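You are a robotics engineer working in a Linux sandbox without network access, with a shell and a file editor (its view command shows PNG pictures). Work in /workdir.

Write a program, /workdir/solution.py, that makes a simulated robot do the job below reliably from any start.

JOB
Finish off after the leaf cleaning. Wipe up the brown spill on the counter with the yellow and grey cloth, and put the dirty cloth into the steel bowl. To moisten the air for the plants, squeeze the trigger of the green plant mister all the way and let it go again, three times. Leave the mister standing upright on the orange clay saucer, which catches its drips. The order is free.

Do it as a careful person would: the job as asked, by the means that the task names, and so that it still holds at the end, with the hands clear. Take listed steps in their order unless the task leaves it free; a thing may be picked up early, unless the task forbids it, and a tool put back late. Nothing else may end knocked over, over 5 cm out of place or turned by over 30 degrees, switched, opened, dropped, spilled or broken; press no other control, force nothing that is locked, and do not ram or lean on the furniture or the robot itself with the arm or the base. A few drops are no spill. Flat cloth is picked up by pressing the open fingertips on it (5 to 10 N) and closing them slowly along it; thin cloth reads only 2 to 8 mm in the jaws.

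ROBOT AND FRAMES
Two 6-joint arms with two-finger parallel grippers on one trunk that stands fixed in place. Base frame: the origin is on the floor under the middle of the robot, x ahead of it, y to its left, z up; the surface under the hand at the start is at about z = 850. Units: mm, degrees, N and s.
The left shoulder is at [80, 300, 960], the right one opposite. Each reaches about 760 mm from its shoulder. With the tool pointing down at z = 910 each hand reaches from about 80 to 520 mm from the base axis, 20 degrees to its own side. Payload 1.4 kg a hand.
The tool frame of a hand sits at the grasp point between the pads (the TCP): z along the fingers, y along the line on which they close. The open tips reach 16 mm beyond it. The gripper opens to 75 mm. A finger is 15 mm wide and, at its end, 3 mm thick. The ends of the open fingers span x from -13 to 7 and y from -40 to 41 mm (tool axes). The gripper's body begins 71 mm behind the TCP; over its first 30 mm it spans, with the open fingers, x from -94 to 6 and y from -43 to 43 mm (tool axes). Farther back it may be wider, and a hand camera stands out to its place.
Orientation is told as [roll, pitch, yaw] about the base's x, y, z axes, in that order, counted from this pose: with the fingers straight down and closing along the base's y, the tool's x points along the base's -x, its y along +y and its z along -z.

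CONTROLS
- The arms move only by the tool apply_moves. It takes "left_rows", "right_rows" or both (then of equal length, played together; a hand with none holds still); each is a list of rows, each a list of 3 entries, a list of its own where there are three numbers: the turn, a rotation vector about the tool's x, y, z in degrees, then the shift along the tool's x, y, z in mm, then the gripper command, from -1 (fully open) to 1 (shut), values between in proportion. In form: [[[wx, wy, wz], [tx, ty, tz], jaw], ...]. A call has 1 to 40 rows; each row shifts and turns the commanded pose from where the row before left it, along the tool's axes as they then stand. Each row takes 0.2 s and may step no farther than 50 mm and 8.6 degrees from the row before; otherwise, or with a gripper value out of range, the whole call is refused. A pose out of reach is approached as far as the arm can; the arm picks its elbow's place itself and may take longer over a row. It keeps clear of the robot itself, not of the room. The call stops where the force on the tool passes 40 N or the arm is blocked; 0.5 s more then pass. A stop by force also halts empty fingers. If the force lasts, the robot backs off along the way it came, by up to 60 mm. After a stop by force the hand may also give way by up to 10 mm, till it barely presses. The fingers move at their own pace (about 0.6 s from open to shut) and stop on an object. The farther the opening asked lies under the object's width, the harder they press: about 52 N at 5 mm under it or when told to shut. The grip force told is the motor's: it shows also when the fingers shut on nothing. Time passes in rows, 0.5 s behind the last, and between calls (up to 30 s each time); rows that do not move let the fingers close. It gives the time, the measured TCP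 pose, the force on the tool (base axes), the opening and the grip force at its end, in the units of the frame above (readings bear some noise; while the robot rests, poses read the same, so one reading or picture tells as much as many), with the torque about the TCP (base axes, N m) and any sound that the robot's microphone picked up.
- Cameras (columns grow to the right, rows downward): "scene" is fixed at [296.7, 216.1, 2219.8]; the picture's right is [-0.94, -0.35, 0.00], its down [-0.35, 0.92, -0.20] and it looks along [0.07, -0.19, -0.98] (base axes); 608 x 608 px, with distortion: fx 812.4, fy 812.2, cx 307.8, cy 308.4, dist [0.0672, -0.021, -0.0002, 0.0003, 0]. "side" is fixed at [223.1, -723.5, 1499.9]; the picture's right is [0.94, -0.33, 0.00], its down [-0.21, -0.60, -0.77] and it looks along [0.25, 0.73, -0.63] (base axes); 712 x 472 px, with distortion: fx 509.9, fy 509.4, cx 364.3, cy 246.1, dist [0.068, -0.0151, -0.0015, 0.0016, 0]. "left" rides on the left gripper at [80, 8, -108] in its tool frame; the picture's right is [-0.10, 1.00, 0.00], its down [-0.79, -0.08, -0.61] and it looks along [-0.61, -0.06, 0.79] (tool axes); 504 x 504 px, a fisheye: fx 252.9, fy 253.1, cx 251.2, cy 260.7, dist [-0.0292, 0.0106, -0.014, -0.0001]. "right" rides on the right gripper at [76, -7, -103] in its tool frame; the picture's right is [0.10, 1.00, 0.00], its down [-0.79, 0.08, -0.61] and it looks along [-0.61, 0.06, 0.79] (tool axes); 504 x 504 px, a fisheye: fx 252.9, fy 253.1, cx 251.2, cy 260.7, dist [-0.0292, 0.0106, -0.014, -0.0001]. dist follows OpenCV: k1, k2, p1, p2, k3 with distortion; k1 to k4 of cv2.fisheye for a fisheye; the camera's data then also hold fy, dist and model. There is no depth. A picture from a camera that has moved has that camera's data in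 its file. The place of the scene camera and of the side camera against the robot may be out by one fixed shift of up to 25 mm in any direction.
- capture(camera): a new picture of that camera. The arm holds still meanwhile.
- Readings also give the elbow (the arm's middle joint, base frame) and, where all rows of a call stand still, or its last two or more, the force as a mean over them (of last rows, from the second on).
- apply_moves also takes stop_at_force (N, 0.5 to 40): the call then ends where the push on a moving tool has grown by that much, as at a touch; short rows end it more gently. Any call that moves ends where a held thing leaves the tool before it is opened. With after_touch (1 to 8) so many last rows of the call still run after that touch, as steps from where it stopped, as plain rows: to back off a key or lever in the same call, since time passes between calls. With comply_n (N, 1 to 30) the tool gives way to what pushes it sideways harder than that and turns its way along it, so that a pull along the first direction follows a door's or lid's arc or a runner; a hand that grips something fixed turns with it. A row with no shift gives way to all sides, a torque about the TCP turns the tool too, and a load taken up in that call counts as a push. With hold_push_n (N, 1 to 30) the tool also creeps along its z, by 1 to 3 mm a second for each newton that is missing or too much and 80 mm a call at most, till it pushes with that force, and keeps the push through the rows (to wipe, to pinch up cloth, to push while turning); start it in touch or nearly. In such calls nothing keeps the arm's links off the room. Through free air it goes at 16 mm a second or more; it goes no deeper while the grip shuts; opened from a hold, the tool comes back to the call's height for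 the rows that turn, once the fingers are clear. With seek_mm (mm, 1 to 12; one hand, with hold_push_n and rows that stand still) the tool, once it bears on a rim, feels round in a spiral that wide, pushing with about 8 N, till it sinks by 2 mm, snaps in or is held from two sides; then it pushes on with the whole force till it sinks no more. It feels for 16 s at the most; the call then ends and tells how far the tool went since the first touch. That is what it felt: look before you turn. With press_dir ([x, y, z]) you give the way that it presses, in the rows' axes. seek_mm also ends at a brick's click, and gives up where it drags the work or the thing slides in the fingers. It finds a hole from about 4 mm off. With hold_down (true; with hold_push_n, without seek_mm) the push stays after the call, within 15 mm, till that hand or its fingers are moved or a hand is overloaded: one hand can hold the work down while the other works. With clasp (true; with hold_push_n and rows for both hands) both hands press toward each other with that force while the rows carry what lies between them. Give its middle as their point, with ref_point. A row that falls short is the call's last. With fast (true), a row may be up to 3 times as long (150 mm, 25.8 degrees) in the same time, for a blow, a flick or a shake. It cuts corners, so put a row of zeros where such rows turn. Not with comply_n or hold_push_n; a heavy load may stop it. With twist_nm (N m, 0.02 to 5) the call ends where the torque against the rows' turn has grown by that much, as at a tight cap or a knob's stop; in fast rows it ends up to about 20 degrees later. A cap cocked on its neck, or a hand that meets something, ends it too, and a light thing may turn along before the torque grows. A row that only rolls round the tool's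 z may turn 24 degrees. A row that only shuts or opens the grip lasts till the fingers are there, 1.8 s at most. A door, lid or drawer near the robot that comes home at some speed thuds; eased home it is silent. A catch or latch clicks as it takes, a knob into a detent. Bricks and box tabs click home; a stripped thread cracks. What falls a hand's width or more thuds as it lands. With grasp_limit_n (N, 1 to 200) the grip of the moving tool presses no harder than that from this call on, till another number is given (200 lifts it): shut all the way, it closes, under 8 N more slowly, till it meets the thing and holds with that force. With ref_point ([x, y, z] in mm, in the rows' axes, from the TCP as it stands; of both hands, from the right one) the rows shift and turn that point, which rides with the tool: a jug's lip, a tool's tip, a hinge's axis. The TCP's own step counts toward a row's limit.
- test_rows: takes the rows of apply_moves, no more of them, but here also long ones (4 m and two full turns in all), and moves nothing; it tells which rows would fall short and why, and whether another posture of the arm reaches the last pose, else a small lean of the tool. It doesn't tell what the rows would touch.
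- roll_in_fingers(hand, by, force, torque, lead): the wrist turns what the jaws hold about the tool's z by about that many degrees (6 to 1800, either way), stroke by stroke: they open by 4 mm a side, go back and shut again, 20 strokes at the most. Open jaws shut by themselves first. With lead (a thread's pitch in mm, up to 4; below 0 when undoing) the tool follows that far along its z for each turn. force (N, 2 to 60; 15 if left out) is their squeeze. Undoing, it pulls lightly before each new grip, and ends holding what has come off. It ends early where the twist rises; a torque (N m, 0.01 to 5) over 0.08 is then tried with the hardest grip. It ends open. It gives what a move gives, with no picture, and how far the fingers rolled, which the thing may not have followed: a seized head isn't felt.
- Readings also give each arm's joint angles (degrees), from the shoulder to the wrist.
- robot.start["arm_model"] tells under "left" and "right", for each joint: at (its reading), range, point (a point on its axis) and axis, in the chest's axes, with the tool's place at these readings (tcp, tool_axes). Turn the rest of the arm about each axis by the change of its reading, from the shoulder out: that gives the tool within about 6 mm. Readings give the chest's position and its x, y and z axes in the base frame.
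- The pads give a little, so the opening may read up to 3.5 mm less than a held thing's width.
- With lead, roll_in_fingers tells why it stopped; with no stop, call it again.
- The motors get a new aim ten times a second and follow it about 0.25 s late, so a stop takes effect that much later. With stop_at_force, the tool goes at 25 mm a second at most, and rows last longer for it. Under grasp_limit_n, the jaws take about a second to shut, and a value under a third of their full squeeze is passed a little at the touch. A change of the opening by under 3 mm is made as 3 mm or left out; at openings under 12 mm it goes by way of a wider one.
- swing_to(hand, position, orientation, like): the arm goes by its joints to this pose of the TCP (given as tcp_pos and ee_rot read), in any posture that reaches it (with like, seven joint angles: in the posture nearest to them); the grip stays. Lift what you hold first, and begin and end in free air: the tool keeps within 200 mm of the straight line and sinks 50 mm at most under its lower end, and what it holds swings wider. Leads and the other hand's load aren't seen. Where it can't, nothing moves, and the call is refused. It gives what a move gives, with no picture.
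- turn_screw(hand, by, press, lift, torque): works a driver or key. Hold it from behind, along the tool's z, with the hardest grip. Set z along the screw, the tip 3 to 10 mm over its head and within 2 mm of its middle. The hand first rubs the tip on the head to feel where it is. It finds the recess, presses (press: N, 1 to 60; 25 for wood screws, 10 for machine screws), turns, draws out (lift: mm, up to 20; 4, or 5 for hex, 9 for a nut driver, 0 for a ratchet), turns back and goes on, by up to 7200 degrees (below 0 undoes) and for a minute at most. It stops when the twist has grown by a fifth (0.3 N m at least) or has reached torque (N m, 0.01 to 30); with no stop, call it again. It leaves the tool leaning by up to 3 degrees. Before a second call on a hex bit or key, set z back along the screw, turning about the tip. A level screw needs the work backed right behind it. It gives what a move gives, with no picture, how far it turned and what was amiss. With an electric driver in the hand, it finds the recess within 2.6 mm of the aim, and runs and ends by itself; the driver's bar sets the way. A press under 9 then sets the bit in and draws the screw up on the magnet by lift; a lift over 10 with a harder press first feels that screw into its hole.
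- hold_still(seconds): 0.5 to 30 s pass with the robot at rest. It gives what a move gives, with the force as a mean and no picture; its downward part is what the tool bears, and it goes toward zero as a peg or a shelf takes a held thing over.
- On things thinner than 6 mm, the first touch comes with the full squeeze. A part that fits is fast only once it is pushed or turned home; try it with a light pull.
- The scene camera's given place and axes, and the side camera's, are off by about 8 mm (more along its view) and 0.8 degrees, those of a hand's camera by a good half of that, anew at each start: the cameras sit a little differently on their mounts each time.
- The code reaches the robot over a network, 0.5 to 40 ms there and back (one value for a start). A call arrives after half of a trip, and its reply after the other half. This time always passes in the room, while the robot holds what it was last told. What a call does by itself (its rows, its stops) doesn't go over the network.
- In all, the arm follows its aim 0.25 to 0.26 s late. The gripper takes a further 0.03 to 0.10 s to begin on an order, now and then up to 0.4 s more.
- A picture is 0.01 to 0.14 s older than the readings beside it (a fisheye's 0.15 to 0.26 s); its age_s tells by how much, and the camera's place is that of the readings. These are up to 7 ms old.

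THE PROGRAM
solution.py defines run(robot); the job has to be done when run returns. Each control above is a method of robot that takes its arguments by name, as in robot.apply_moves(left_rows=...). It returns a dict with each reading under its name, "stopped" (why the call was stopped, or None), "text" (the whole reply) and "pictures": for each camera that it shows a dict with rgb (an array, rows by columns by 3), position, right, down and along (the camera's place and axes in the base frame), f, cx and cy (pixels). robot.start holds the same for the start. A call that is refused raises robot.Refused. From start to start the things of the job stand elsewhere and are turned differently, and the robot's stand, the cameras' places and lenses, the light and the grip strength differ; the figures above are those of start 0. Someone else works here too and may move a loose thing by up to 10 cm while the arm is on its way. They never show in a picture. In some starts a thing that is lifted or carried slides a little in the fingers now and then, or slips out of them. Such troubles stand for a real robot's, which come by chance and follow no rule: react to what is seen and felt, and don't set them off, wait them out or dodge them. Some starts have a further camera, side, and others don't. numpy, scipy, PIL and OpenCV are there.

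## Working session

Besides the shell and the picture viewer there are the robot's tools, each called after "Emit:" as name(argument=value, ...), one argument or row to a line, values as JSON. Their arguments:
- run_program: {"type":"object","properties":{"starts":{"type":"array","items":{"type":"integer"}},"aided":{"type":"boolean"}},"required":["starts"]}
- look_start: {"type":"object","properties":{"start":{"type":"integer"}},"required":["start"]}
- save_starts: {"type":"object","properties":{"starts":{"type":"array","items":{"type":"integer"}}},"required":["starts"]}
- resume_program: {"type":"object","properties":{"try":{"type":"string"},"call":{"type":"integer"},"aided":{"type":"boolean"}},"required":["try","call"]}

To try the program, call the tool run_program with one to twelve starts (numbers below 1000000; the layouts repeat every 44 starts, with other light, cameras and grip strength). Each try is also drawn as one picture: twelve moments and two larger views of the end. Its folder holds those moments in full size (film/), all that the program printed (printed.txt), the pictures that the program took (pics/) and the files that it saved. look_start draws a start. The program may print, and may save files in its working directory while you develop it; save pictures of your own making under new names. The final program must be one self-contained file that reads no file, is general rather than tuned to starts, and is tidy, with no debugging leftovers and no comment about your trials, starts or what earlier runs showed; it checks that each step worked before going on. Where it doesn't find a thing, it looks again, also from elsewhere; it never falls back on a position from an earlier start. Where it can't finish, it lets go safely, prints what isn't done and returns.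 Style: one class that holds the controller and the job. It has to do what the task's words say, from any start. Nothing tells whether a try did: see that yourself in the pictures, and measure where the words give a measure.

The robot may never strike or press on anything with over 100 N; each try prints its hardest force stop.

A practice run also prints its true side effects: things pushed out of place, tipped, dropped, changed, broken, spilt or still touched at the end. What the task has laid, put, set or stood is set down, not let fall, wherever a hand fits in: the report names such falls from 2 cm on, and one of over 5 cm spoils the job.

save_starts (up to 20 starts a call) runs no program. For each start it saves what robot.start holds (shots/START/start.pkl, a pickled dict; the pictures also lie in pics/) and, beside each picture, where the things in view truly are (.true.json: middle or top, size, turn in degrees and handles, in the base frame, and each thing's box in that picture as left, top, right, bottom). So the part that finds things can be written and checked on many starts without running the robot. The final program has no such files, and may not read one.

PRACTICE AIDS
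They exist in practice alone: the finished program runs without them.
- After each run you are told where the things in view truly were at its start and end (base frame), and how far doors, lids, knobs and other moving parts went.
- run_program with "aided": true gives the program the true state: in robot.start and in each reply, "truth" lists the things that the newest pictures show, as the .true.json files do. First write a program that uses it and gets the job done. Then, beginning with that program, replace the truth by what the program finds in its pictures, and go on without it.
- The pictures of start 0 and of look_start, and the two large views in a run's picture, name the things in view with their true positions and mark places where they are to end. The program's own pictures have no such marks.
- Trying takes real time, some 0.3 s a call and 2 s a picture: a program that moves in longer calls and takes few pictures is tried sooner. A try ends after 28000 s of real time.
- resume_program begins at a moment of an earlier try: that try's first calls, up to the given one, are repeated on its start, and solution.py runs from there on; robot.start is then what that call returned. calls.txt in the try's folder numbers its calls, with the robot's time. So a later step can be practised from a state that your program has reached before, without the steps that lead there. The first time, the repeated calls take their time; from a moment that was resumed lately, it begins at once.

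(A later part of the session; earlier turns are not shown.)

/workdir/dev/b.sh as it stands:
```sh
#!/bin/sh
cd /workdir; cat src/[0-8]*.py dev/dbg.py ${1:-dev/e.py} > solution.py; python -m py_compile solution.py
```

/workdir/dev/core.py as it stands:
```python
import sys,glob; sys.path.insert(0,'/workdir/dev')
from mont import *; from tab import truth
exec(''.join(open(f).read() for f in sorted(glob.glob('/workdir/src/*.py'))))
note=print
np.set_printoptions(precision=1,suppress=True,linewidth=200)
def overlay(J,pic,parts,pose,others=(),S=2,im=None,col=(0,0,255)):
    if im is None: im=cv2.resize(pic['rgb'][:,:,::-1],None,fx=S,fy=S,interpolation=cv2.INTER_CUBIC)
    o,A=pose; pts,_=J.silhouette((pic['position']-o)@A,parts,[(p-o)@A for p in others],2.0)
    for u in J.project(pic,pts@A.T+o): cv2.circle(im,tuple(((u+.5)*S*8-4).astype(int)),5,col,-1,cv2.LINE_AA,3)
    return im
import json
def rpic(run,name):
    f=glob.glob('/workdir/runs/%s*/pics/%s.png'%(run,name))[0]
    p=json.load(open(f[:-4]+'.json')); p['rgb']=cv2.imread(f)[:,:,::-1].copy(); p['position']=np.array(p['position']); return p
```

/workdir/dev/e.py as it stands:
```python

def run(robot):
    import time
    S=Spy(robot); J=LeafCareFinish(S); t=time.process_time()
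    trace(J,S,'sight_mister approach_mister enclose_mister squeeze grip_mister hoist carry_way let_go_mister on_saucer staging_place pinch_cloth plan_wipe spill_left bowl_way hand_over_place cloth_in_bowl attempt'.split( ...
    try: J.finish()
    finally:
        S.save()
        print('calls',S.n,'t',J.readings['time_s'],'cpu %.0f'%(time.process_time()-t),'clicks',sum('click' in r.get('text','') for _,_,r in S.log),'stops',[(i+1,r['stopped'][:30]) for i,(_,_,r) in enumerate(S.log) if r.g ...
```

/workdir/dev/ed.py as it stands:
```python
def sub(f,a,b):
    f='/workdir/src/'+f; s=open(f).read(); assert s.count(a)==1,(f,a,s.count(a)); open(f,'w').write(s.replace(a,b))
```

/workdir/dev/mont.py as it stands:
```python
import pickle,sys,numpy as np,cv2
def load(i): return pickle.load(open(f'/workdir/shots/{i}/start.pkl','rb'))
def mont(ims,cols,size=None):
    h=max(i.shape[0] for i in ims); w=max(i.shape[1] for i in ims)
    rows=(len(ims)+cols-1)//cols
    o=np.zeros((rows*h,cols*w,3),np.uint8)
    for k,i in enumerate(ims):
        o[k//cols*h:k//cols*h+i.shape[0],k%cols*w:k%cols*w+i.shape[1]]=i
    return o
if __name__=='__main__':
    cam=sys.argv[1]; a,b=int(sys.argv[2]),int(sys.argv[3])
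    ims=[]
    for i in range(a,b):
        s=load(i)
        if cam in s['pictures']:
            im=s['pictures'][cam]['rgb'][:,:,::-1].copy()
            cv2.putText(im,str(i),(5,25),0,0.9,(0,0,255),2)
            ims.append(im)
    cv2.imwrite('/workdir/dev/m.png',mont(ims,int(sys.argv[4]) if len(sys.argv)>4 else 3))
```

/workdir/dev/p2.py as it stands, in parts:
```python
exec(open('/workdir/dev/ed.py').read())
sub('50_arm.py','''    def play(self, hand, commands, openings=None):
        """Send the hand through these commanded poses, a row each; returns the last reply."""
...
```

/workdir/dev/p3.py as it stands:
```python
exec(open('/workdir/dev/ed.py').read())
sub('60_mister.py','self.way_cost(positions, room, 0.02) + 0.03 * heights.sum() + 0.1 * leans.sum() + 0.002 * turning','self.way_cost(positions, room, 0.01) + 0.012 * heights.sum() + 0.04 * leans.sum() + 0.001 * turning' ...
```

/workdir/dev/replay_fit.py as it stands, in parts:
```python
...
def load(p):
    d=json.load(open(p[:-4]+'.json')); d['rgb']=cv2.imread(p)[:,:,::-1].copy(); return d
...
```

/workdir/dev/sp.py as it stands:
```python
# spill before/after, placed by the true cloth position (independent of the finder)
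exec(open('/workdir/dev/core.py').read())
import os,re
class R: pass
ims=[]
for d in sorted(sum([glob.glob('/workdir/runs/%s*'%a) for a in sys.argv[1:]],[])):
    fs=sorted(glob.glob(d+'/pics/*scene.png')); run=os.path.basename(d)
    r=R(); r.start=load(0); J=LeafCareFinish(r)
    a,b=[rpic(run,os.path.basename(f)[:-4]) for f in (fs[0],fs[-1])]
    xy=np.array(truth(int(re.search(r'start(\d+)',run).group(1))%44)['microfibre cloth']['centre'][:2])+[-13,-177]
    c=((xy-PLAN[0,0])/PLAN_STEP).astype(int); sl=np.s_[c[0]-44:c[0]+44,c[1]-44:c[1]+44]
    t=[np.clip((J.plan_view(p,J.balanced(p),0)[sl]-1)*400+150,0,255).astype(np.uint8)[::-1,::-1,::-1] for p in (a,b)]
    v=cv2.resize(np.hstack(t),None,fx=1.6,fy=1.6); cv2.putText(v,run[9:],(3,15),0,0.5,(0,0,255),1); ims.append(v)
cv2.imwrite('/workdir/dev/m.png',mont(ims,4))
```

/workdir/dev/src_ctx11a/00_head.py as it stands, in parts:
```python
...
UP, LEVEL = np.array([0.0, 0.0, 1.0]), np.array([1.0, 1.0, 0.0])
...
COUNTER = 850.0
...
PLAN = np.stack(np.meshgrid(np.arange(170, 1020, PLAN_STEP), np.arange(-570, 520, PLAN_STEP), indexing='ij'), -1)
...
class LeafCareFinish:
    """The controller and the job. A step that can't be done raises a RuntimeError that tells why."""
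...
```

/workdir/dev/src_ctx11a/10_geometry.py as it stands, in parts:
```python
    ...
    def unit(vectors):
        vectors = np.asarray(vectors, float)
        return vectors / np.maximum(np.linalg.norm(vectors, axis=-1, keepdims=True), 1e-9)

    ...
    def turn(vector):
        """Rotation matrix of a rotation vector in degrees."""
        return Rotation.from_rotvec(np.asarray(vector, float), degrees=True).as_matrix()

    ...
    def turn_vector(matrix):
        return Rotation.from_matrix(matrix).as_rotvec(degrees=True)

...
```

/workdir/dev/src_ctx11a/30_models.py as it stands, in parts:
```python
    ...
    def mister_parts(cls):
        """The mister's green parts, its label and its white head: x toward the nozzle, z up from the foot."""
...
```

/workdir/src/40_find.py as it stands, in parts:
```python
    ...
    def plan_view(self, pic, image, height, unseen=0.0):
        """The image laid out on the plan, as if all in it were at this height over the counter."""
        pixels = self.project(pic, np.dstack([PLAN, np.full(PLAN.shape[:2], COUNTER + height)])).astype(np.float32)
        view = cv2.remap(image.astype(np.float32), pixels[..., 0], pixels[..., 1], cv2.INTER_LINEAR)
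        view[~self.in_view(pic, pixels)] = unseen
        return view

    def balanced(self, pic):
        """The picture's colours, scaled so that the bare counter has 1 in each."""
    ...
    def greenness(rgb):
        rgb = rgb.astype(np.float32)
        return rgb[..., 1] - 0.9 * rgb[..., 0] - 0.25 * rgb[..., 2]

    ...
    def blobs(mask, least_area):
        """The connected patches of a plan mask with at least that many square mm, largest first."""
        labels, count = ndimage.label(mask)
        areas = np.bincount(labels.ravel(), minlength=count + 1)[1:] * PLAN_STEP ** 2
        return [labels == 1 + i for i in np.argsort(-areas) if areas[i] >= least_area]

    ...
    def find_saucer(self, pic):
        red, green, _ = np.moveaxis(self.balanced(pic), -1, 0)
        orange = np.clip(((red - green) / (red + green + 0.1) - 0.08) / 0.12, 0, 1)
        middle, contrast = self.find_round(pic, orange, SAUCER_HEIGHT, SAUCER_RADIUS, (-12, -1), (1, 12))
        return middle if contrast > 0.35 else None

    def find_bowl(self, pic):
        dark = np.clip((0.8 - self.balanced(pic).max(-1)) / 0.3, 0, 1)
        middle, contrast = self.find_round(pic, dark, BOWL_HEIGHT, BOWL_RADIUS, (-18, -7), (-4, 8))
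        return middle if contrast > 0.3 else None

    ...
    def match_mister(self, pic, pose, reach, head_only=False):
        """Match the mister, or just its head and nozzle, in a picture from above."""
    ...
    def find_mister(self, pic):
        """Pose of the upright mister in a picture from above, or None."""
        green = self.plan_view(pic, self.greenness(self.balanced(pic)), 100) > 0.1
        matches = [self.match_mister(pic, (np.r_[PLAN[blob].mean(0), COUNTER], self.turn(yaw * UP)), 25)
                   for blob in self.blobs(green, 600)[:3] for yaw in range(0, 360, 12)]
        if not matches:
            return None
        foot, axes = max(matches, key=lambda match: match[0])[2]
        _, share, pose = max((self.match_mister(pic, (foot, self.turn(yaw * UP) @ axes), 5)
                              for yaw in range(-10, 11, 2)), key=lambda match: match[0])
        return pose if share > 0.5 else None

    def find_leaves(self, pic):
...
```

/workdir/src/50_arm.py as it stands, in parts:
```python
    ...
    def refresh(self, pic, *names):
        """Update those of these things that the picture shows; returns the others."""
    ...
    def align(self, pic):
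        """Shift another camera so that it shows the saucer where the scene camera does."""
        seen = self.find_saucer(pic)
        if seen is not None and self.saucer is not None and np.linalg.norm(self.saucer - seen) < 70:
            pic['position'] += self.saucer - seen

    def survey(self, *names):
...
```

Emit:
run_program(
  starts=[3000,3001],
  aided=true,
)

```text
start 3000: the program ran to its end; ended at 297 s after 210 calls; force stops 0; side effects: none; picture: runs/063_start3000/film.png
truly, at the start (base frame, mm): microfibre cloth middle [457.0, 190.0, 856.0], its own corners [[582.0, 112.0, 853.0], [598.0, 179.0, 858.0], [346.0, 129.0, 859.0], [323.0, 117.0, 854.0]], 57% lying open; steel mixing bowl middle [412.0, -197.0, 912.0], turned 179.0 degrees; trigger of the mister middle [660.0, 79.0, 1030.0], turned to -0.0 degrees (shut 0.0, open 20.0); plant mister middle [660.0, 40.0, 931.0], turned -90.0 degrees; plant saucer middle [732.0, -234.0, 864.0], turned 68.0 degrees; mid-height leaf at the front of the middle plant middle [543.0, 451.0, 1011.0], turned to 0.0 degrees (shut 0.0, open 55.0); wilted leaf middle [608.0, 420.0, 975.0], turned -90.0 degrees; largest low leaf at the front of the middle plant middle [560.0, 486.0, 988.0], turned to 0.0 degrees (shut 0.0, open 55.0); mid-height leaf at the front right of the middle p middle [624.0, 410.0, 1004.0], turned to 0.3 degrees (shut 0.0, open 55.0); long leaf of the back plant middle [630.0, 280.0, 1054.0], turned to 0.4 degrees (shut 0.0, open 55.0); stalk of the mid-height leaf at the front of the m middle [595.0, 479.0, 1003.0], turned to 0.1 degrees (shut 0.0, open -45.0); stalk of the largest low leaf at the front of the  middle [602.0, 488.0, 979.0], turned to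 0.0 degrees (shut 0.0, open -45.0); second largest low leaf at the front of the middle middle [578.0, 513.0, 982.0], turned to -0.0 degrees (shut 0.0, open 55.0); smallest low leaf at the front of the middle plant middle [621.0, 470.0, 984.0], turned to 0.0 degrees (shut 0.0, open 55.0); stalk of the mid-height leaf at the front right of middle [635.0, 451.0, 989.0], turned to 0.0 degrees (shut 0.0, open -45.0); stalk of the smallest low leaf at the front of the middle [631.0, 478.0, 973.0], turned to -0.0 degrees (shut 0.0, open 45.0)
truly, at the end (base frame, mm): microfibre cloth middle [395.0, -205.0, 885.0], its own corners [[373.0, -235.0, 857.0], [393.0, -214.0, 856.0], [329.0, -211.0, 889.0], [364.0, -211.0, 857.0]], 18% lying open; steel mixing bowl middle [412.0, -197.0, 912.0], turned 179.0 degrees; trigger of the mister middle [659.0, 87.0, 1030.0], turned to -0.0 degrees (shut 0.0, open 20.0); plant mister middle [660.0, 48.0, 931.0], turned -89.0 degrees; plant saucer middle [732.0, -234.0, 864.0], turned 68.0 degrees; mid-height leaf at the front of the middle plant middle [543.0, 451.0, 1011.0], turned to 0.0 degrees (shut 0.0, open 55.0); dark leaf of the left plant middle [501.0, 563.0, 1040.0], turned to 0.8 degrees (shut 0.0, open 55.0); low leaf at the front right of the left plant middle [380.0, 609.0, 952.0], turned to 0.5 degrees (shut 0.0, open 55.0); wilted leaf middle [608.0, 420.0, 975.0], turned -90.0 degrees; high leaf at the front of the middle plant middle [569.0, 521.0, 1029.0], turned to 0.1 degrees (shut 0.0, open 55.0); stalk of the mid-height leaf at the front of the m middle [595.0, 479.0, 1003.0], turned to 0.1 degrees (shut 0.0, open -45.0); second largest low leaf at the front of the middle middle [578.0, 513.0, 982.0], turned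 to -0.0 degrees (shut 0.0, open 55.0); mid-height leaf at the front right of the middle p middle [624.0, 410.0, 1004.0], turned to 0.3 degrees (shut 0.0, open 55.0); smaller high leaf at the front of the left plant middle [386.0, 683.0, 1077.0], turned to 0.1 degrees (shut 0.0, open 55.0); long leaf of the back plant middle [630.0, 280.0, 1054.0], turned to 0.4 degrees (shut 0.0, open 55.0); stalk of the largest low leaf at the front of the  middle [602.0, 488.0, 979.0], turned to 0.0 degrees (shut 0.0, open -45.0)
truly, parts that move: trigger of the mister turns from 0 (shut) to 20 (open) degrees: -0 at the start, -0 to 20 on the way, -0 at the end; mid-height leaf at the front of the middle plant turns from 0 (shut) to 55 (open) degrees: 0 at the start, 0 to 0 on the way, 0 at the end; largest low leaf at the front of the middle plant turns from 0 (shut) to 55 (open) degrees: 0 at the start, 0 to 0 on the way, 0 at the end; mid-height leaf at the front right of the middle p turns from 0 (shut) to 55 (open) degrees: 0.3 at the start, 0.3 to 0.3 on the way, 0.3 at the end; long leaf of the back plant turns from 0 (shut) to 55 (open) degrees: 0.4 at the start, 0.4 to 0.4 on the way, 0.4 at the end; stalk of the mid-height leaf at the front of the m turns from 0 (shut) to -45 (open) degrees: 0.1 at the start, 0.1 to 0.1 on the way, 0.1 at the end; stalk of the largest low leaf at the front of the  turns from 0 (shut) to -45 (open) degrees: 0 at the start, 0 to 0 on the way, 0 at the end; second largest low leaf at the front of the middle turns from 0 (shut) to 55 (open) degrees: -0 at the start, -0 to -0 on the way, -0 at the end
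False
Not done: mister on the saucer (could not find the mister)
calls 210 t 297.4

start 3001: the program ran to its end; ended at 226 s after 174 calls; force stops 0; side effects: none; picture: runs/063_start3001/film.png
truly, at the start (base frame, mm): microfibre cloth middle [457.0, 190.0, 856.0], its own corners [[582.0, 112.0, 853.0], [598.0, 179.0, 858.0], [346.0, 129.0, 859.0], [323.0, 117.0, 854.0]], 57% lying open; steel mixing bowl middle [452.0, -197.0, 912.0], turned 82.0 degrees; trigger of the mister middle [660.0, 79.0, 1030.0], turned to -0.0 degrees (shut 0.0, open 20.0); plant mister middle [660.0, 40.0, 931.0], turned -90.0 degrees; plant saucer middle [804.0, -106.0, 864.0], turned 9.0 degrees; mid-height leaf at the front of the middle plant middle [543.0, 451.0, 1011.0], turned to 0.0 degrees (shut 0.0, open 55.0); wilted leaf middle [608.0, 420.0, 975.0], turned -90.0 degrees; largest low leaf at the front of the middle plant middle [560.0, 486.0, 988.0], turned to 0.0 degrees (shut 0.0, open 55.0); mid-height leaf at the front right of the middle p middle [624.0, 410.0, 1004.0], turned to 0.3 degrees (shut 0.0, open 55.0); long leaf of the back plant middle [630.0, 280.0, 1054.0], turned to 0.4 degrees (shut 0.0, open 55.0); stalk of the mid-height leaf at the front of the m middle [595.0, 479.0, 1003.0], turned to 0.1 degrees (shut 0.0, open -45.0); stalk of the largest low leaf at the front of the  middle [602.0, 488.0, 979.0], turned to 0.0 degrees (shut 0.0, open -45.0); second largest low leaf at the front of the middle middle [578.0, 513.0, 982.0], turned to -0.0 degrees (shut 0.0, open 55.0); smallest low leaf at the front of the middle plant middle [621.0, 470.0, 984.0], turned to 0.0 degrees (shut 0.0, open 55.0); stalk of the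 mid-height leaf at the front right of middle [635.0, 451.0, 989.0], turned to 0.0 degrees (shut 0.0, open -45.0); stalk of the smallest low leaf at the front of the middle [631.0, 478.0, 973.0], turned to -0.0 degrees (shut 0.0, open 45.0)
truly, at the end (base frame, mm): microfibre cloth middle [443.0, -217.0, 885.0], its own corners [[471.0, -186.0, 857.0], [455.0, -242.0, 856.0], [407.0, -171.0, 867.0], [398.0, -219.0, 867.0]], 18% lying open; steel mixing bowl middle [452.0, -197.0, 912.0], turned 82.0 degrees; trigger of the mister middle [777.0, -65.0, 1038.0], turned to -0.0 degrees (shut 0.0, open 20.0); plant mister middle [787.0, -103.0, 939.0], turned -77.0 degrees; plant saucer middle [804.0, -106.0, 864.0], turned 10.0 degrees; mid-height leaf at the front of the middle plant middle [543.0, 451.0, 1011.0], turned to 0.0 degrees (shut 0.0, open 55.0); dark leaf of the left plant middle [501.0, 563.0, 1040.0], turned to 0.8 degrees (shut 0.0, open 55.0); low leaf at the front right of the left plant middle [380.0, 609.0, 952.0], turned to 0.5 degrees (shut 0.0, open 55.0); mid-height leaf at the front right of the left pla middle [439.0, 631.0, 1027.0], turned to 0.0 degrees (shut 0.0, open 55.0); wilted leaf middle [608.0, 420.0, 975.0], turned -90.0 degrees; high leaf at the front of the middle plant middle [569.0, 521.0, 1029.0], turned to 0.1 degrees (shut 0.0, open 55.0); stalk of the mid-height leaf at the front of the m middle [595.0, 479.0, 1003.0], turned to 0.1 degrees (shut 0.0, open -45.0); mid-height leaf at the front right of the middle p middle [624.0, 410.0, 1004.0], turned to 0.3 degrees (shut 0.0, open 55.0); long leaf of the back plant middle [630.0, 280.0, 1054.0], turned to 0.4 degrees (shut 0.0, open 55.0); stalk of the largest low leaf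 at the front of the  middle [602.0, 488.0, 979.0], turned to 0.0 degrees (shut 0.0, open -45.0); stalk of the high leaf at the front of the middle  middle [609.0, 504.0, 1004.0], turned to 0.0 degrees (shut 0.0, open -45.0)
truly, parts that move: trigger of the mister turns from 0 (shut) to 20 (open) degrees: -0 at the start, -0 to 20 on the way, -0 at the end; mid-height leaf at the front of the middle plant turns from 0 (shut) to 55 (open) degrees: 0 at the start, 0 to 0 on the way, 0 at the end; largest low leaf at the front of the middle plant turns from 0 (shut) to 55 (open) degrees: 0 at the start, 0 to 0 on the way, 0 at the end; mid-height leaf at the front right of the middle p turns from 0 (shut) to 55 (open) degrees: 0.3 at the start, 0.3 to 0.3 on the way, 0.3 at the end; long leaf of the back plant turns from 0 (shut) to 55 (open) degrees: 0.4 at the start, 0.4 to 0.4 on the way, 0.4 at the end; stalk of the mid-height leaf at the front of the m turns from 0 (shut) to -45 (open) degrees: 0.1 at the start, 0.1 to 0.1 on the way, 0.1 at the end; stalk of the largest low leaf at the front of the  turns from 0 (shut) to -45 (open) degrees: 0 at the start, 0 to 0 on the way, 0 at the end; second largest low leaf at the front of the middle turns from 0 (shut) to 55 (open) degrees: -0 at the start, -0 to -0 on the way, -0 at the end
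True
calls 174 t 225.9
```

```bash
cd /workdir && grep -n "find_mister\|attempt\|on_saucer\|approach" runs/063_start3000/notes.txt | cut -c1-150; echo; grep -n "find_mister\|attempt\|on_saucer\|approach\|head" runs/063_start3001/notes.txt | grep -v "scene None" | cut -c1-150; ls runs/063_start3000/pics | tr '\n' ' '
```

```text
1:#1 find_mister scene None
2:#2 find_mister scene None
3:#7 find_mister scene None
4:#11 find_mister left [719.1  -8.2 850. ]
5:#14 find_mister scene None
6:#15 find_mister scene None
7:#19 find_mister left [721.  -8. 850.]
8:#21 attempt -> the trigger is out of reach
9:#22 find_mister scene None
10:#23 find_mister scene None
11:#27 find_mister left [725.7 -11.6 850. ]
12:#27 on_saucer -> False
17:#31 find_mister scene None
18:#32 find_mister scene None
19:#36 find_mister left [720.4  -8.5 850. ]
20:#36 on_saucer -> False
25:#39 attempt -> the mister or the saucer is out of reach
26:#41 find_mister scene None
27:#42 find_mister scene None
28:#47 find_mister scene None
30:#49 find_mister scene None
32:#51 find_mister scene None
35:#55 find_mister scene None
50:#83 attempt -> None
51:#84 find_mister scene None
54:#85 find_mister scene None
57:#86 find_mister scene None
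60:#87 find_mister scene None
63:#88 find_mister scene None
65:#90 find_mister scene None
67:#92 find_mister scene None
69:#94 find_mister scene None
72:#98 find_mister scene None
80:#117 find_mister scene None
82:#117 attempt -> None
83:#118 find_mister scene None
84:#119 find_mister scene None
85:#123 find_mister left [719.   -8.2 850. ]
86:#126 find_mister scene None
87:#127 find_mister scene None
88:#131 find_mister left None
89:#135 find_mister right [662.7  38.7 850. ]
90:#137 find_mister scene None
92:#139 find_mister scene None
94:#141 find_mister scene None
102:#152 find_mister scene None
104:#152 approach_mister left -> True
126:#185 attempt -> None
127:#186 find_mister scene None
128:#188 find_mister scene None
129:#192 find_mister left None
130:#196 find_mister right None
131:#199 find_mister scene None
132:#200 find_mister scene None
133:#204 find_mister left None
134:#208 find_mister right None
135:#210 attempt -> could not find the mister

4:#8 find_mister side [673.   44.8 850. ]
19:#24 approach_mister left -> True
41:#55 attempt -> None
44:#59 find_mister side [674.4  42.5 850. ]
45:#59 on_saucer -> False
64:#75 approach_mister right -> True
74:   head 0.18 [-4.8 -6.1  0. ]
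81:   head 0.93 [ 8.6 -4.1  0. ]
85:   head 0.90 [-0.5 -3.7  0. ]
89:   head 0.52 [-3.1  2.2  0. ]
92:#109 find_mister scene [ 804.2 -105.6  850. ]
93:#109 on_saucer -> True
94:#109 attempt -> None
95:#111 find_mister scene [ 804.  -105.6  850. ]
96:#112 find_mister scene [ 803.9 -105.6  850. ]
97:#114 find_mister scene [ 805.6 -106.7  850. ]
99:#116 find_mister scene [ 804.3 -105.6  850. ]
101:#118 find_mister scene [ 804.2 -105.7  850. ]
104:#122 find_mister scene [ 804.2 -105.6  850. ]
115:#143 attempt -> None
116:#144 find_mister scene [ 804.1 -105.5  850. ]
117:#145 find_mister scene [ 805.6 -106.8  850. ]
119:#147 find_mister scene [ 804.2 -105.6  850. ]
121:#149 find_mister scene [ 805.6 -106.8  850. ]
123:#151 find_mister scene [ 805.  -106.9  850. ]
126:#155 find_mister scene [ 805.2 -106.9  850. ]
134:#173 find_mister scene [ 804.  -105.6  850. ]
136:#173 attempt -> None
137:#173 attempt -> None
138:#174 find_mister scene [ 805.4 -106.6  850. ]
139:#174 on_saucer -> True
140:#174 attempt -> None
000_left.json 000_left.png 000_right.json 000_right.png 000_scene.json 000_scene.png 000_side.json 000_side.png 001_scene.json 001_scene.png 002_scene.json 002_scene.png 008_scene.json 008_scene.png 011_left.json 011_left.png 016_scene.json 016_scene.png 017_scene.json 017_scene.png 020_left.json 020_left.png 025_scene.json 025_scene.png 026_scene.json 026_scene.png 029_left.json 029_left.png 032_scene.json 032_scene.png 035_scene.json 035_scene.png 036_scene.json 036_scene.png 039_left.json 039_left.png 042_scene.json 042_scene.png 045_scene.json 045_scene.png 046_scene.json 046_scene.png 047_scene.json 047_scene.png 050_left.json 050_left.png 053_scene.json 053_scene.png 055_scene.json 055_scene.png 057_scene.json 057_scene.png 059_left.json 059_left.png 061_scene.json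 061_scene.png 063_left.json 063_left.png 071_scene.json 071_scene.png 073_scene.json 073_scene.png 075_scene.json 075_scene.png 079_scene.json 079_scene.png 080_scene.json 080_scene.png 082_scene.json 082_scene.png 084_scene.json 084_scene.png 088_scene.json 088_scene.png 095_scene.json 095_scene.png 096_scene.json 096_scene.png 097_scene.json 097_scene.png 098_scene.json 098_scene.png 099_scene.json 099_scene.png 101_scene.json 101_scene.png 103_scene.json 103_scene.png 105_scene.json 105_scene.png 107_right.json 107_right.png 109_scene.json 109_scene.png 111_right.json 111_right.png 120_scene.json 120_scene.png 122_scene.json 122_scene.png 130_scene.json 130_scene.png 131_scene.json 131_scene.png 132_scene.json 132_scene.png 135_left.json 135_left.png 140_scene.json 140_scene.png 141_scene.json 141_scene.png 144_left.json 144_left.png 149_right.json 149_right.png 152_scene.json 152_scene.png 154_scene.json 154_scene.png 156_scene.json 156_scene.png 158_left.json 158_left.png 163_left.json 163_left.png 166_left.json 166_left.png 167_scene.json 167_scene.png 174_left.json 174_left.png 178_left.json 178_left.png 181_left.json 181_left.png 186_left.json 186_left.png 189_left.json 189_left.png 192_left.json 192_left.png 196_left.json 196_left.png 201_left.json 201_left.png 203_scene.json 203_scene.png 205_scene.json 205_scene.png 208_left.json 208_left.png 212_right.json 212_right.png 217_scene.json 217_scene.png 218_scene.json 218_scene.png 221_left.json 221_left.png 225_right.json 225_right.png 
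```

```bash
cd /workdir && python - <<'EOF'
import cv2,numpy as np
ims=[cv2.imread(f'/workdir/runs/063_start3000/pics/{n}.png') for n in ('011_left','144_left','149_right','208_left','212_right','225_right')]
cv2.imwrite('/workdir/dev/m.png',np.vstack([np.hstack(ims[:3]),np.hstack(ims[3:])]))
EOF
```

```text
(no output)
```

View /workdir/dev/m.png

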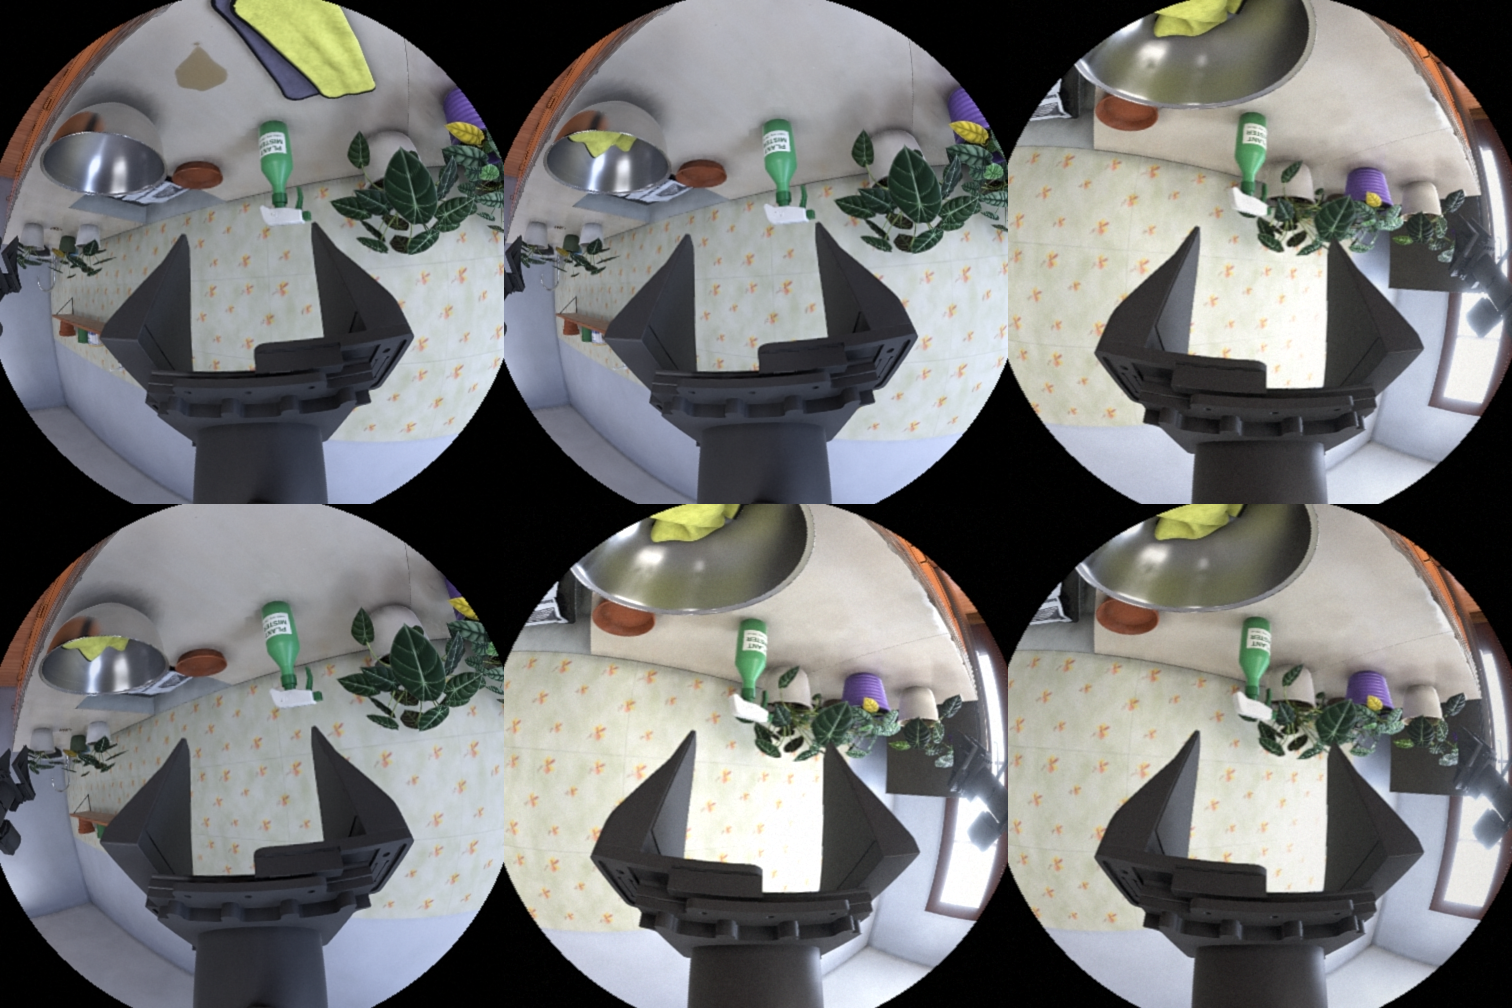

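```bash
cd /workdir && cat > dev/t2.py <<'EOF'
exec(open('/workdir/dev/core.py').read())
class R: pass
r=R(); r.start=load(0); J=LeafCareFinish(r)
np.set_printoptions(precision=2)
ims=[]
for n in ('011_left','144_left','149_right','208_left','212_right','225_right'):
    pic=rpic('063_start3000',n)
    print(n,pic['position'],'saucer',J.find_saucer(pic),'bowl',J.find_bowl(pic))
    green = J.plan_view(pic, J.greenness(J.balanced(pic)), 100) > 0.1
    best=None
    for blob in J.blobs(green,600)[:3]:
        foot=np.r_[PLAN[blob].mean(0), COUNTER]; out=[foot[:2]]
        for k in range(3):
            tot,sh,(foot,axes)=max([J.match_mister(pic,(foot,J.turn(yaw*UP)),25) for yaw in range(0,360,12)],key=lambda m:m[0])
            out+=[round(tot),round(sh,2),foot[:2].round(),J.turn_vector(axes)[2].round()]
        print('   ',*out)
        if best is None or tot>best[0]: best=(tot,(foot,axes))
    im=overlay(J,pic,sum(J.mister_parts(),[]),best[1],S=1)
    ims.append(np.vstack([im[:300],cv2.cvtColor(((pic['green'][:300]+1)*127).astype(np.uint8),cv2.COLOR_GRAY2BGR),cv2.cvtColor(((pic['white'][:300]+1)*127).astype(np.uint8),cv2.COLOR_GRAY2BGR)])[:,130:400])
cv2.imwrite('dev/m.png',np.hstack(ims))
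EOF
python dev/t2.py
```

```text
011_left [ 232.9  209.9 1187.9] saucer [ 758.75 -304.17  850.  ] bowl [ 406.35 -226.92  850.  ]
    [806.51 -56.85] 808 0.72 [683.   6.] 180.0 1564 0.9 [734. -23.] 48.0 1258 0.86 [723. -17.] 48.0
    [979.03 -67.07] 552 0.77 [819. -76.] 180.0 759 0.71 [674.  12.] 180.0 1596 0.88 [736. -23.] 48.0
144_left [ 233.6  209.4 1188.1] saucer [ 759.17 -304.38  850.  ] bowl None
    [806.84 -56.58] 819 0.73 [684.   6.] 180.0 1582 0.9 [735. -23.] 48.0 1255 0.85 [723. -17.] 48.0
    [979.54 -66.63] 542 0.75 [820. -76.] 180.0 763 0.73 [670.   6.] 132.0 1590 0.87 [734. -25.] 60.0
149_right [ 231.7 -207.9 1188.5] saucer [ 740.   -248.75  850.  ] bowl [ 406.07 -204.29  850.  ]
    [721.47  61.85] 1147 0.8 [645.  22.] 96.0 1099 0.6 [659.  28.] 84.0 1234 0.71 [663.  31.] 84.0
    [869.07 205.3 ] 416 0.58 [691.  25.] 48.0 1270 0.78 [663.  32.] 84.0 1254 0.72 [663.  32.] 84.0
208_left [ 236.9  214.6 1177.3] saucer [ 762.27 -302.95  850.  ] bowl None
    [808.48 -45.96] 844 0.74 [696.  11.] 180.0 1544 0.89 [739. -15.] 48.0 1231 0.83 [733. -12.] 60.0
212_right [ 232.8 -208.9 1186.2] saucer [ 738.75 -248.75  850.  ] bowl [ 406.07 -204.29  850.  ]
    [717.91  68.48] 1147 0.87 [645.  24.] -168.0 1076 0.57 [660.  36.] 96.0 1258 0.72 [660.  36.] 96.0
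225_right [ 234.3 -208.6 1188.9] saucer [ 740.   -248.75  850.  ] bowl [ 406.79 -203.93  850.  ]
    [719.8  69.5] 1139 0.87 [647.  25.] -168.0 1089 0.59 [658.  34.] 96.0 1210 0.68 [663.  37.] 96.0
```

View /workdir/dev/m.png

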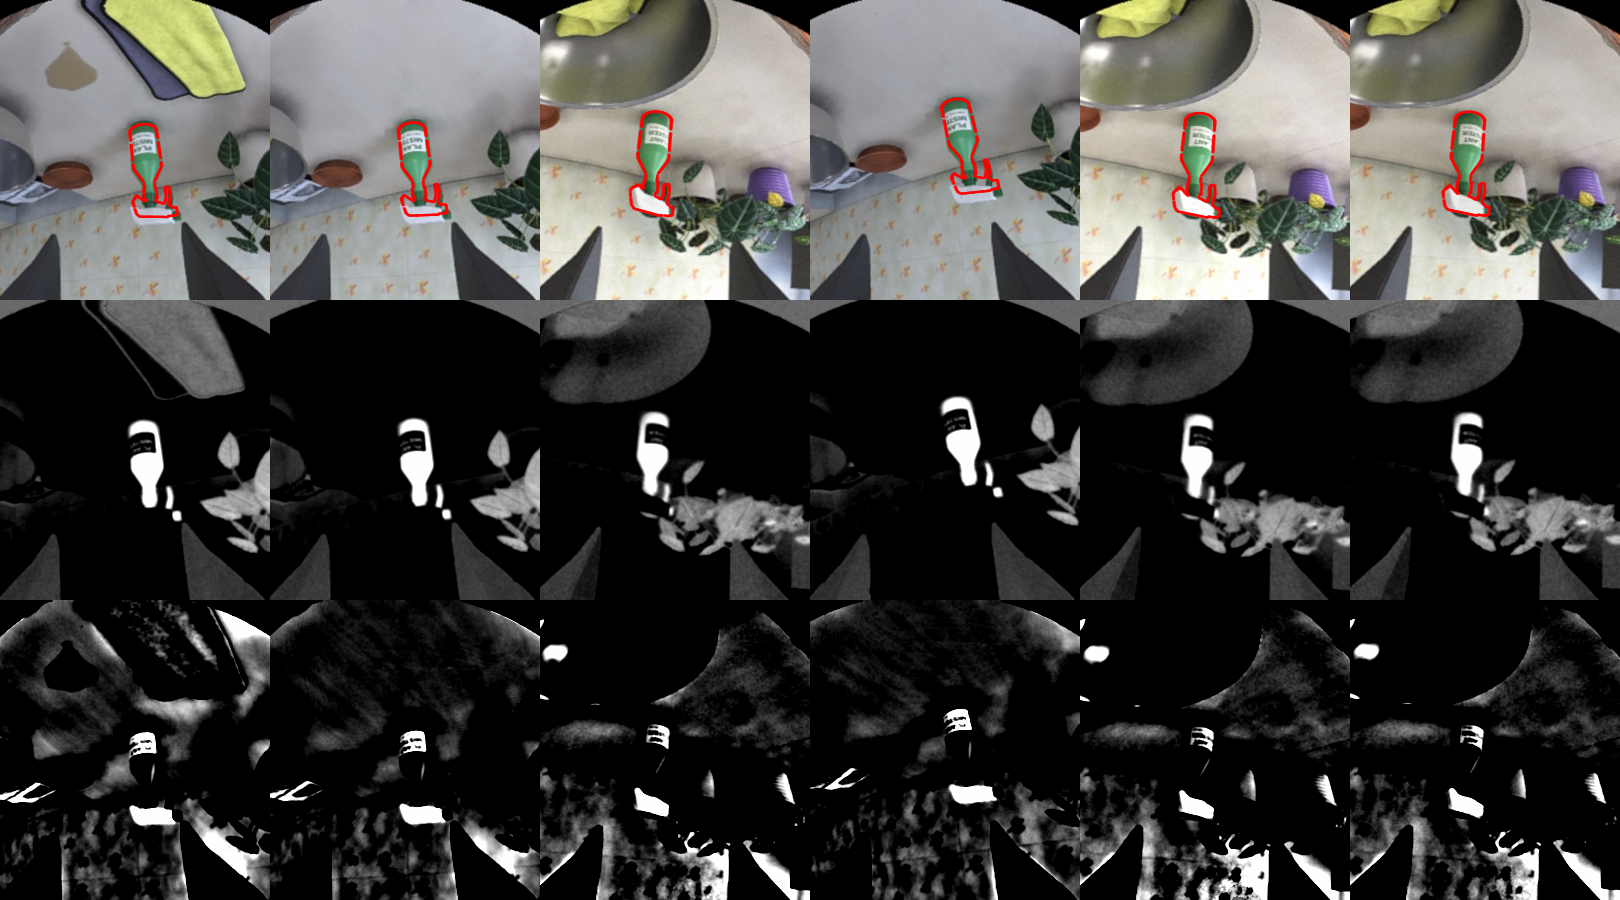

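```bash
cd /workdir && python - <<'EOF'
exec(open('/workdir/dev/ed.py').read())
sub('50_arm.py', """        \"\"\"Shift another camera so that it shows the saucer where the scene camera does.\"\"\"
        seen = self.find_saucer(pic)
        if seen is not None and self.saucer is not None and np.linalg.norm(self.saucer - seen) < 70:
            pic['position'] += self.saucer - seen
""", """        \"\"\"Turn another camera so that it shows the saucer where the scene camera does.\"\"\"
        seen = self.find_saucer(pic)
        if seen is not None and self.saucer is not None:
            error = np.degrees(np.cross(*self.unit(np.array([seen, self.saucer]) - pic['position'])))
            if np.linalg.norm(error) < 8:
                pic.update({axis: self.turn(error) @ pic[axis] for axis in ('right', 'down', 'along')})
""")
sub('40_find.py', """        matches = [self.match_mister(pic, (np.r_[PLAN[blob].mean(0), COUNTER], self.turn(yaw * UP)), 25)
                   for blob in self.blobs(green, 600)[:3] for yaw in range(0, 360, 12)]
        if not matches:
            return None
        foot, axes = max(matches, key=lambda match: match[0])[2]
        _, share, pose = max((self.match_mister(pic, (foot, self.turn(yaw * UP) @ axes), 5)
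                              for yaw in range(-10, 11, 2)), key=lambda match: match[0])
        return pose if share > 0.5 else None
""", """        poses = [(np.r_[PLAN[blob].mean(0), COUNTER], np.eye(3)) for blob in self.blobs(green, 600)[:3]]
        if not poses:
            return None
        for yaws, reach in ((range(0, 360, 18), 25), (range(0, 360, 12), 25), (range(-10, 11, 2), 5)):
            _, share, pose = max((self.match_mister(pic, (foot, self.turn(yaw * UP) @ axes), reach)
                                  for foot, axes in poses for yaw in yaws), key=lambda match: match[0])
            poses = [pose]
        return pose if share > 0.5 else None
""")
EOF
cat > dev/t2.py <<'EOF'
exec(open('/workdir/dev/core.py').read())
class R: pass
r=R(); r.start=load(0); J=LeafCareFinish(r)
np.set_printoptions(precision=1)
sc=rpic('063_start3000','001_scene'); J.refresh(sc,'saucer','bowl','mister'); print(J.saucer,J.bowl,J.mister[0],J.turn_vector(J.mister[1]))
for n in ('000_side','011_left','144_left','149_right','208_left','212_right','225_right'):
    pic=rpic('063_start3000',n); J.align(pic); m=J.find_mister(pic)
    print(n,'saucer',J.find_saucer(pic),'bowl',J.find_bowl(pic),None if m is None else (m[0],J.turn_vector(m[1])[2].round()))
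EOF
python dev/t2.py; cp dev/fall.pkl dev/fall_old.pkl; OMP_NUM_THREADS=1 python dev/fall.py
```

```text
[ 742.5 -237.5  850. ] [ 414.3 -195.   850. ] [673.6  47.  850. ] [ 0.  0. 88.]
000_side saucer [ 741.2 -239.7  850. ] bowl [ 422.2 -207.8  850. ] (array([671. ,  32.9, 850. ]), np.float64(90.0))
011_left saucer [ 777.8 -266.2  850. ] bowl None (array([712.6,  19.7, 850. ]), np.float64(44.0))
144_left saucer [ 779.2 -266.3  850. ] bowl None (array([712.8,  19.6, 850. ]), np.float64(44.0))
149_right saucer [ 742.9 -237.1  850. ] bowl [ 407.5 -198.8  850. ] (array([665.7,  42.5, 850. ]), np.float64(88.0))
208_left saucer [ 782.9 -268.4  850. ] bowl None (array([714.7,  25.9, 850. ]), np.float64(44.0))
212_right saucer [ 743.8 -237.5  850. ] bowl [ 408.2 -198.6  850. ] (array([667.8,  51.6, 850. ]), np.float64(92.0))
225_right saucer [ 742.5 -236.8  850. ] bowl [ 407.5 -198.8  850. ] (array([664.3,  49.3, 850. ]), np.float64(90.0))
314
bowl missing [] median [2.5 1.5] worst [(3162, array([-12., -31.])), (3068, array([ 15., -30.])), (3060, array([35.,  8.])), (86, array([-22.,  24.])), (34, array([ 27., -19.])), (3073, array([34., -2.]))]
saucer missing [] median [ 6.5 -0.6] worst [(3060, array([47.,  7.])), (86, array([-25.,  23.])), (3073, array([43., -5.])), (3068, array([ 20., -34.])), (34, array([ 39., -15.])), (42, array([ 29., -26.]))]
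mister missing [] median [6.1 2.6] worst [(3060, array([42., 14.])), (3162, array([-13., -25.])), (86, array([-21.,  22.])), (47, array([18., 34.])), (1042, array([38., -2.])), (1012, array([  4., -29.]))]
cloth missing [] median [ 4.7 17. ] worst [(3162, array([-19., -16.])), (1012, array([  6., -23.])), (3028, array([ 12., -21.])), (3060, array([38., 32.])), (3068, array([ 11., -18.])), (47, array([14., 51.]))]
spill missing [3150] median [ -13.1 -177.3] worst [(3162, array([ -33., -211.])), (3068, array([  -4., -212.])), (86, array([ -41., -156.])), (3060, array([  19., -165.])), (3073, array([  19., -179.])), (47, array([  -5., -146.]))]
yaw missing [] median 88.0 worst [(3065, np.float64(84.0)), (3040, np.float64(84.0)), (3035, np.float64(84.0)), (3046, np.float64(84.0)), (1032, np.float64(84.0)), (3020, np.float64(84.0))]
clotha missing [] median 30565.625 worst [(1035, np.float64(20312.0)), (167, np.float64(21175.0)), (0, np.float64(21800.0)), (3028, np.float64(22156.0)), (3159, np.float64(23044.0)), (3116, np.float64(23512.0))]
spilla missing [3150] median 5618.75 worst [(1018, np.float64(4806.0)), (3042, np.float64(5081.0)), (34, np.float64(6150.0)), (3070, np.float64(6100.0)), (3065, np.float64(6094.0)), (3007, np.float64(5150.0))]
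leaf missing [] median 50059.375 worst [(3139, np.float64(108662.0)), (3135, np.float64(106194.0)), (1027, np.float64(105794.0)), (3136, np.float64(100106.0)), (3065, np.float64(662.0)), (3047, np.float64(98900.0))]
```

```bash
cd /workdir && python - <<'EOF'
import pickle,numpy as np
A={o['s']:o for o in pickle.load(open('dev/fall_old.pkl','rb'))}; B={o['s']:o for o in pickle.load(open('dev/fall.pkl','rb'))}
d=[(np.linalg.norm(A[s]['mister']-B[s]['mister']),abs(A[s]['yaw']-B[s]['yaw']),s) for s in A if s in B and A[s]['mister'] is not None]
print(len(d),np.max(d,0),np.mean(d,0))
EOF
sh dev/b.sh; cp -r src dev/src_ctx12a; python dev/sp.py 062_start
```

```text
306 [2.90571187e+00 4.00000000e+00 3.17900000e+03] [1.97540765e-01 4.24836601e-01 1.92377124e+03]
```

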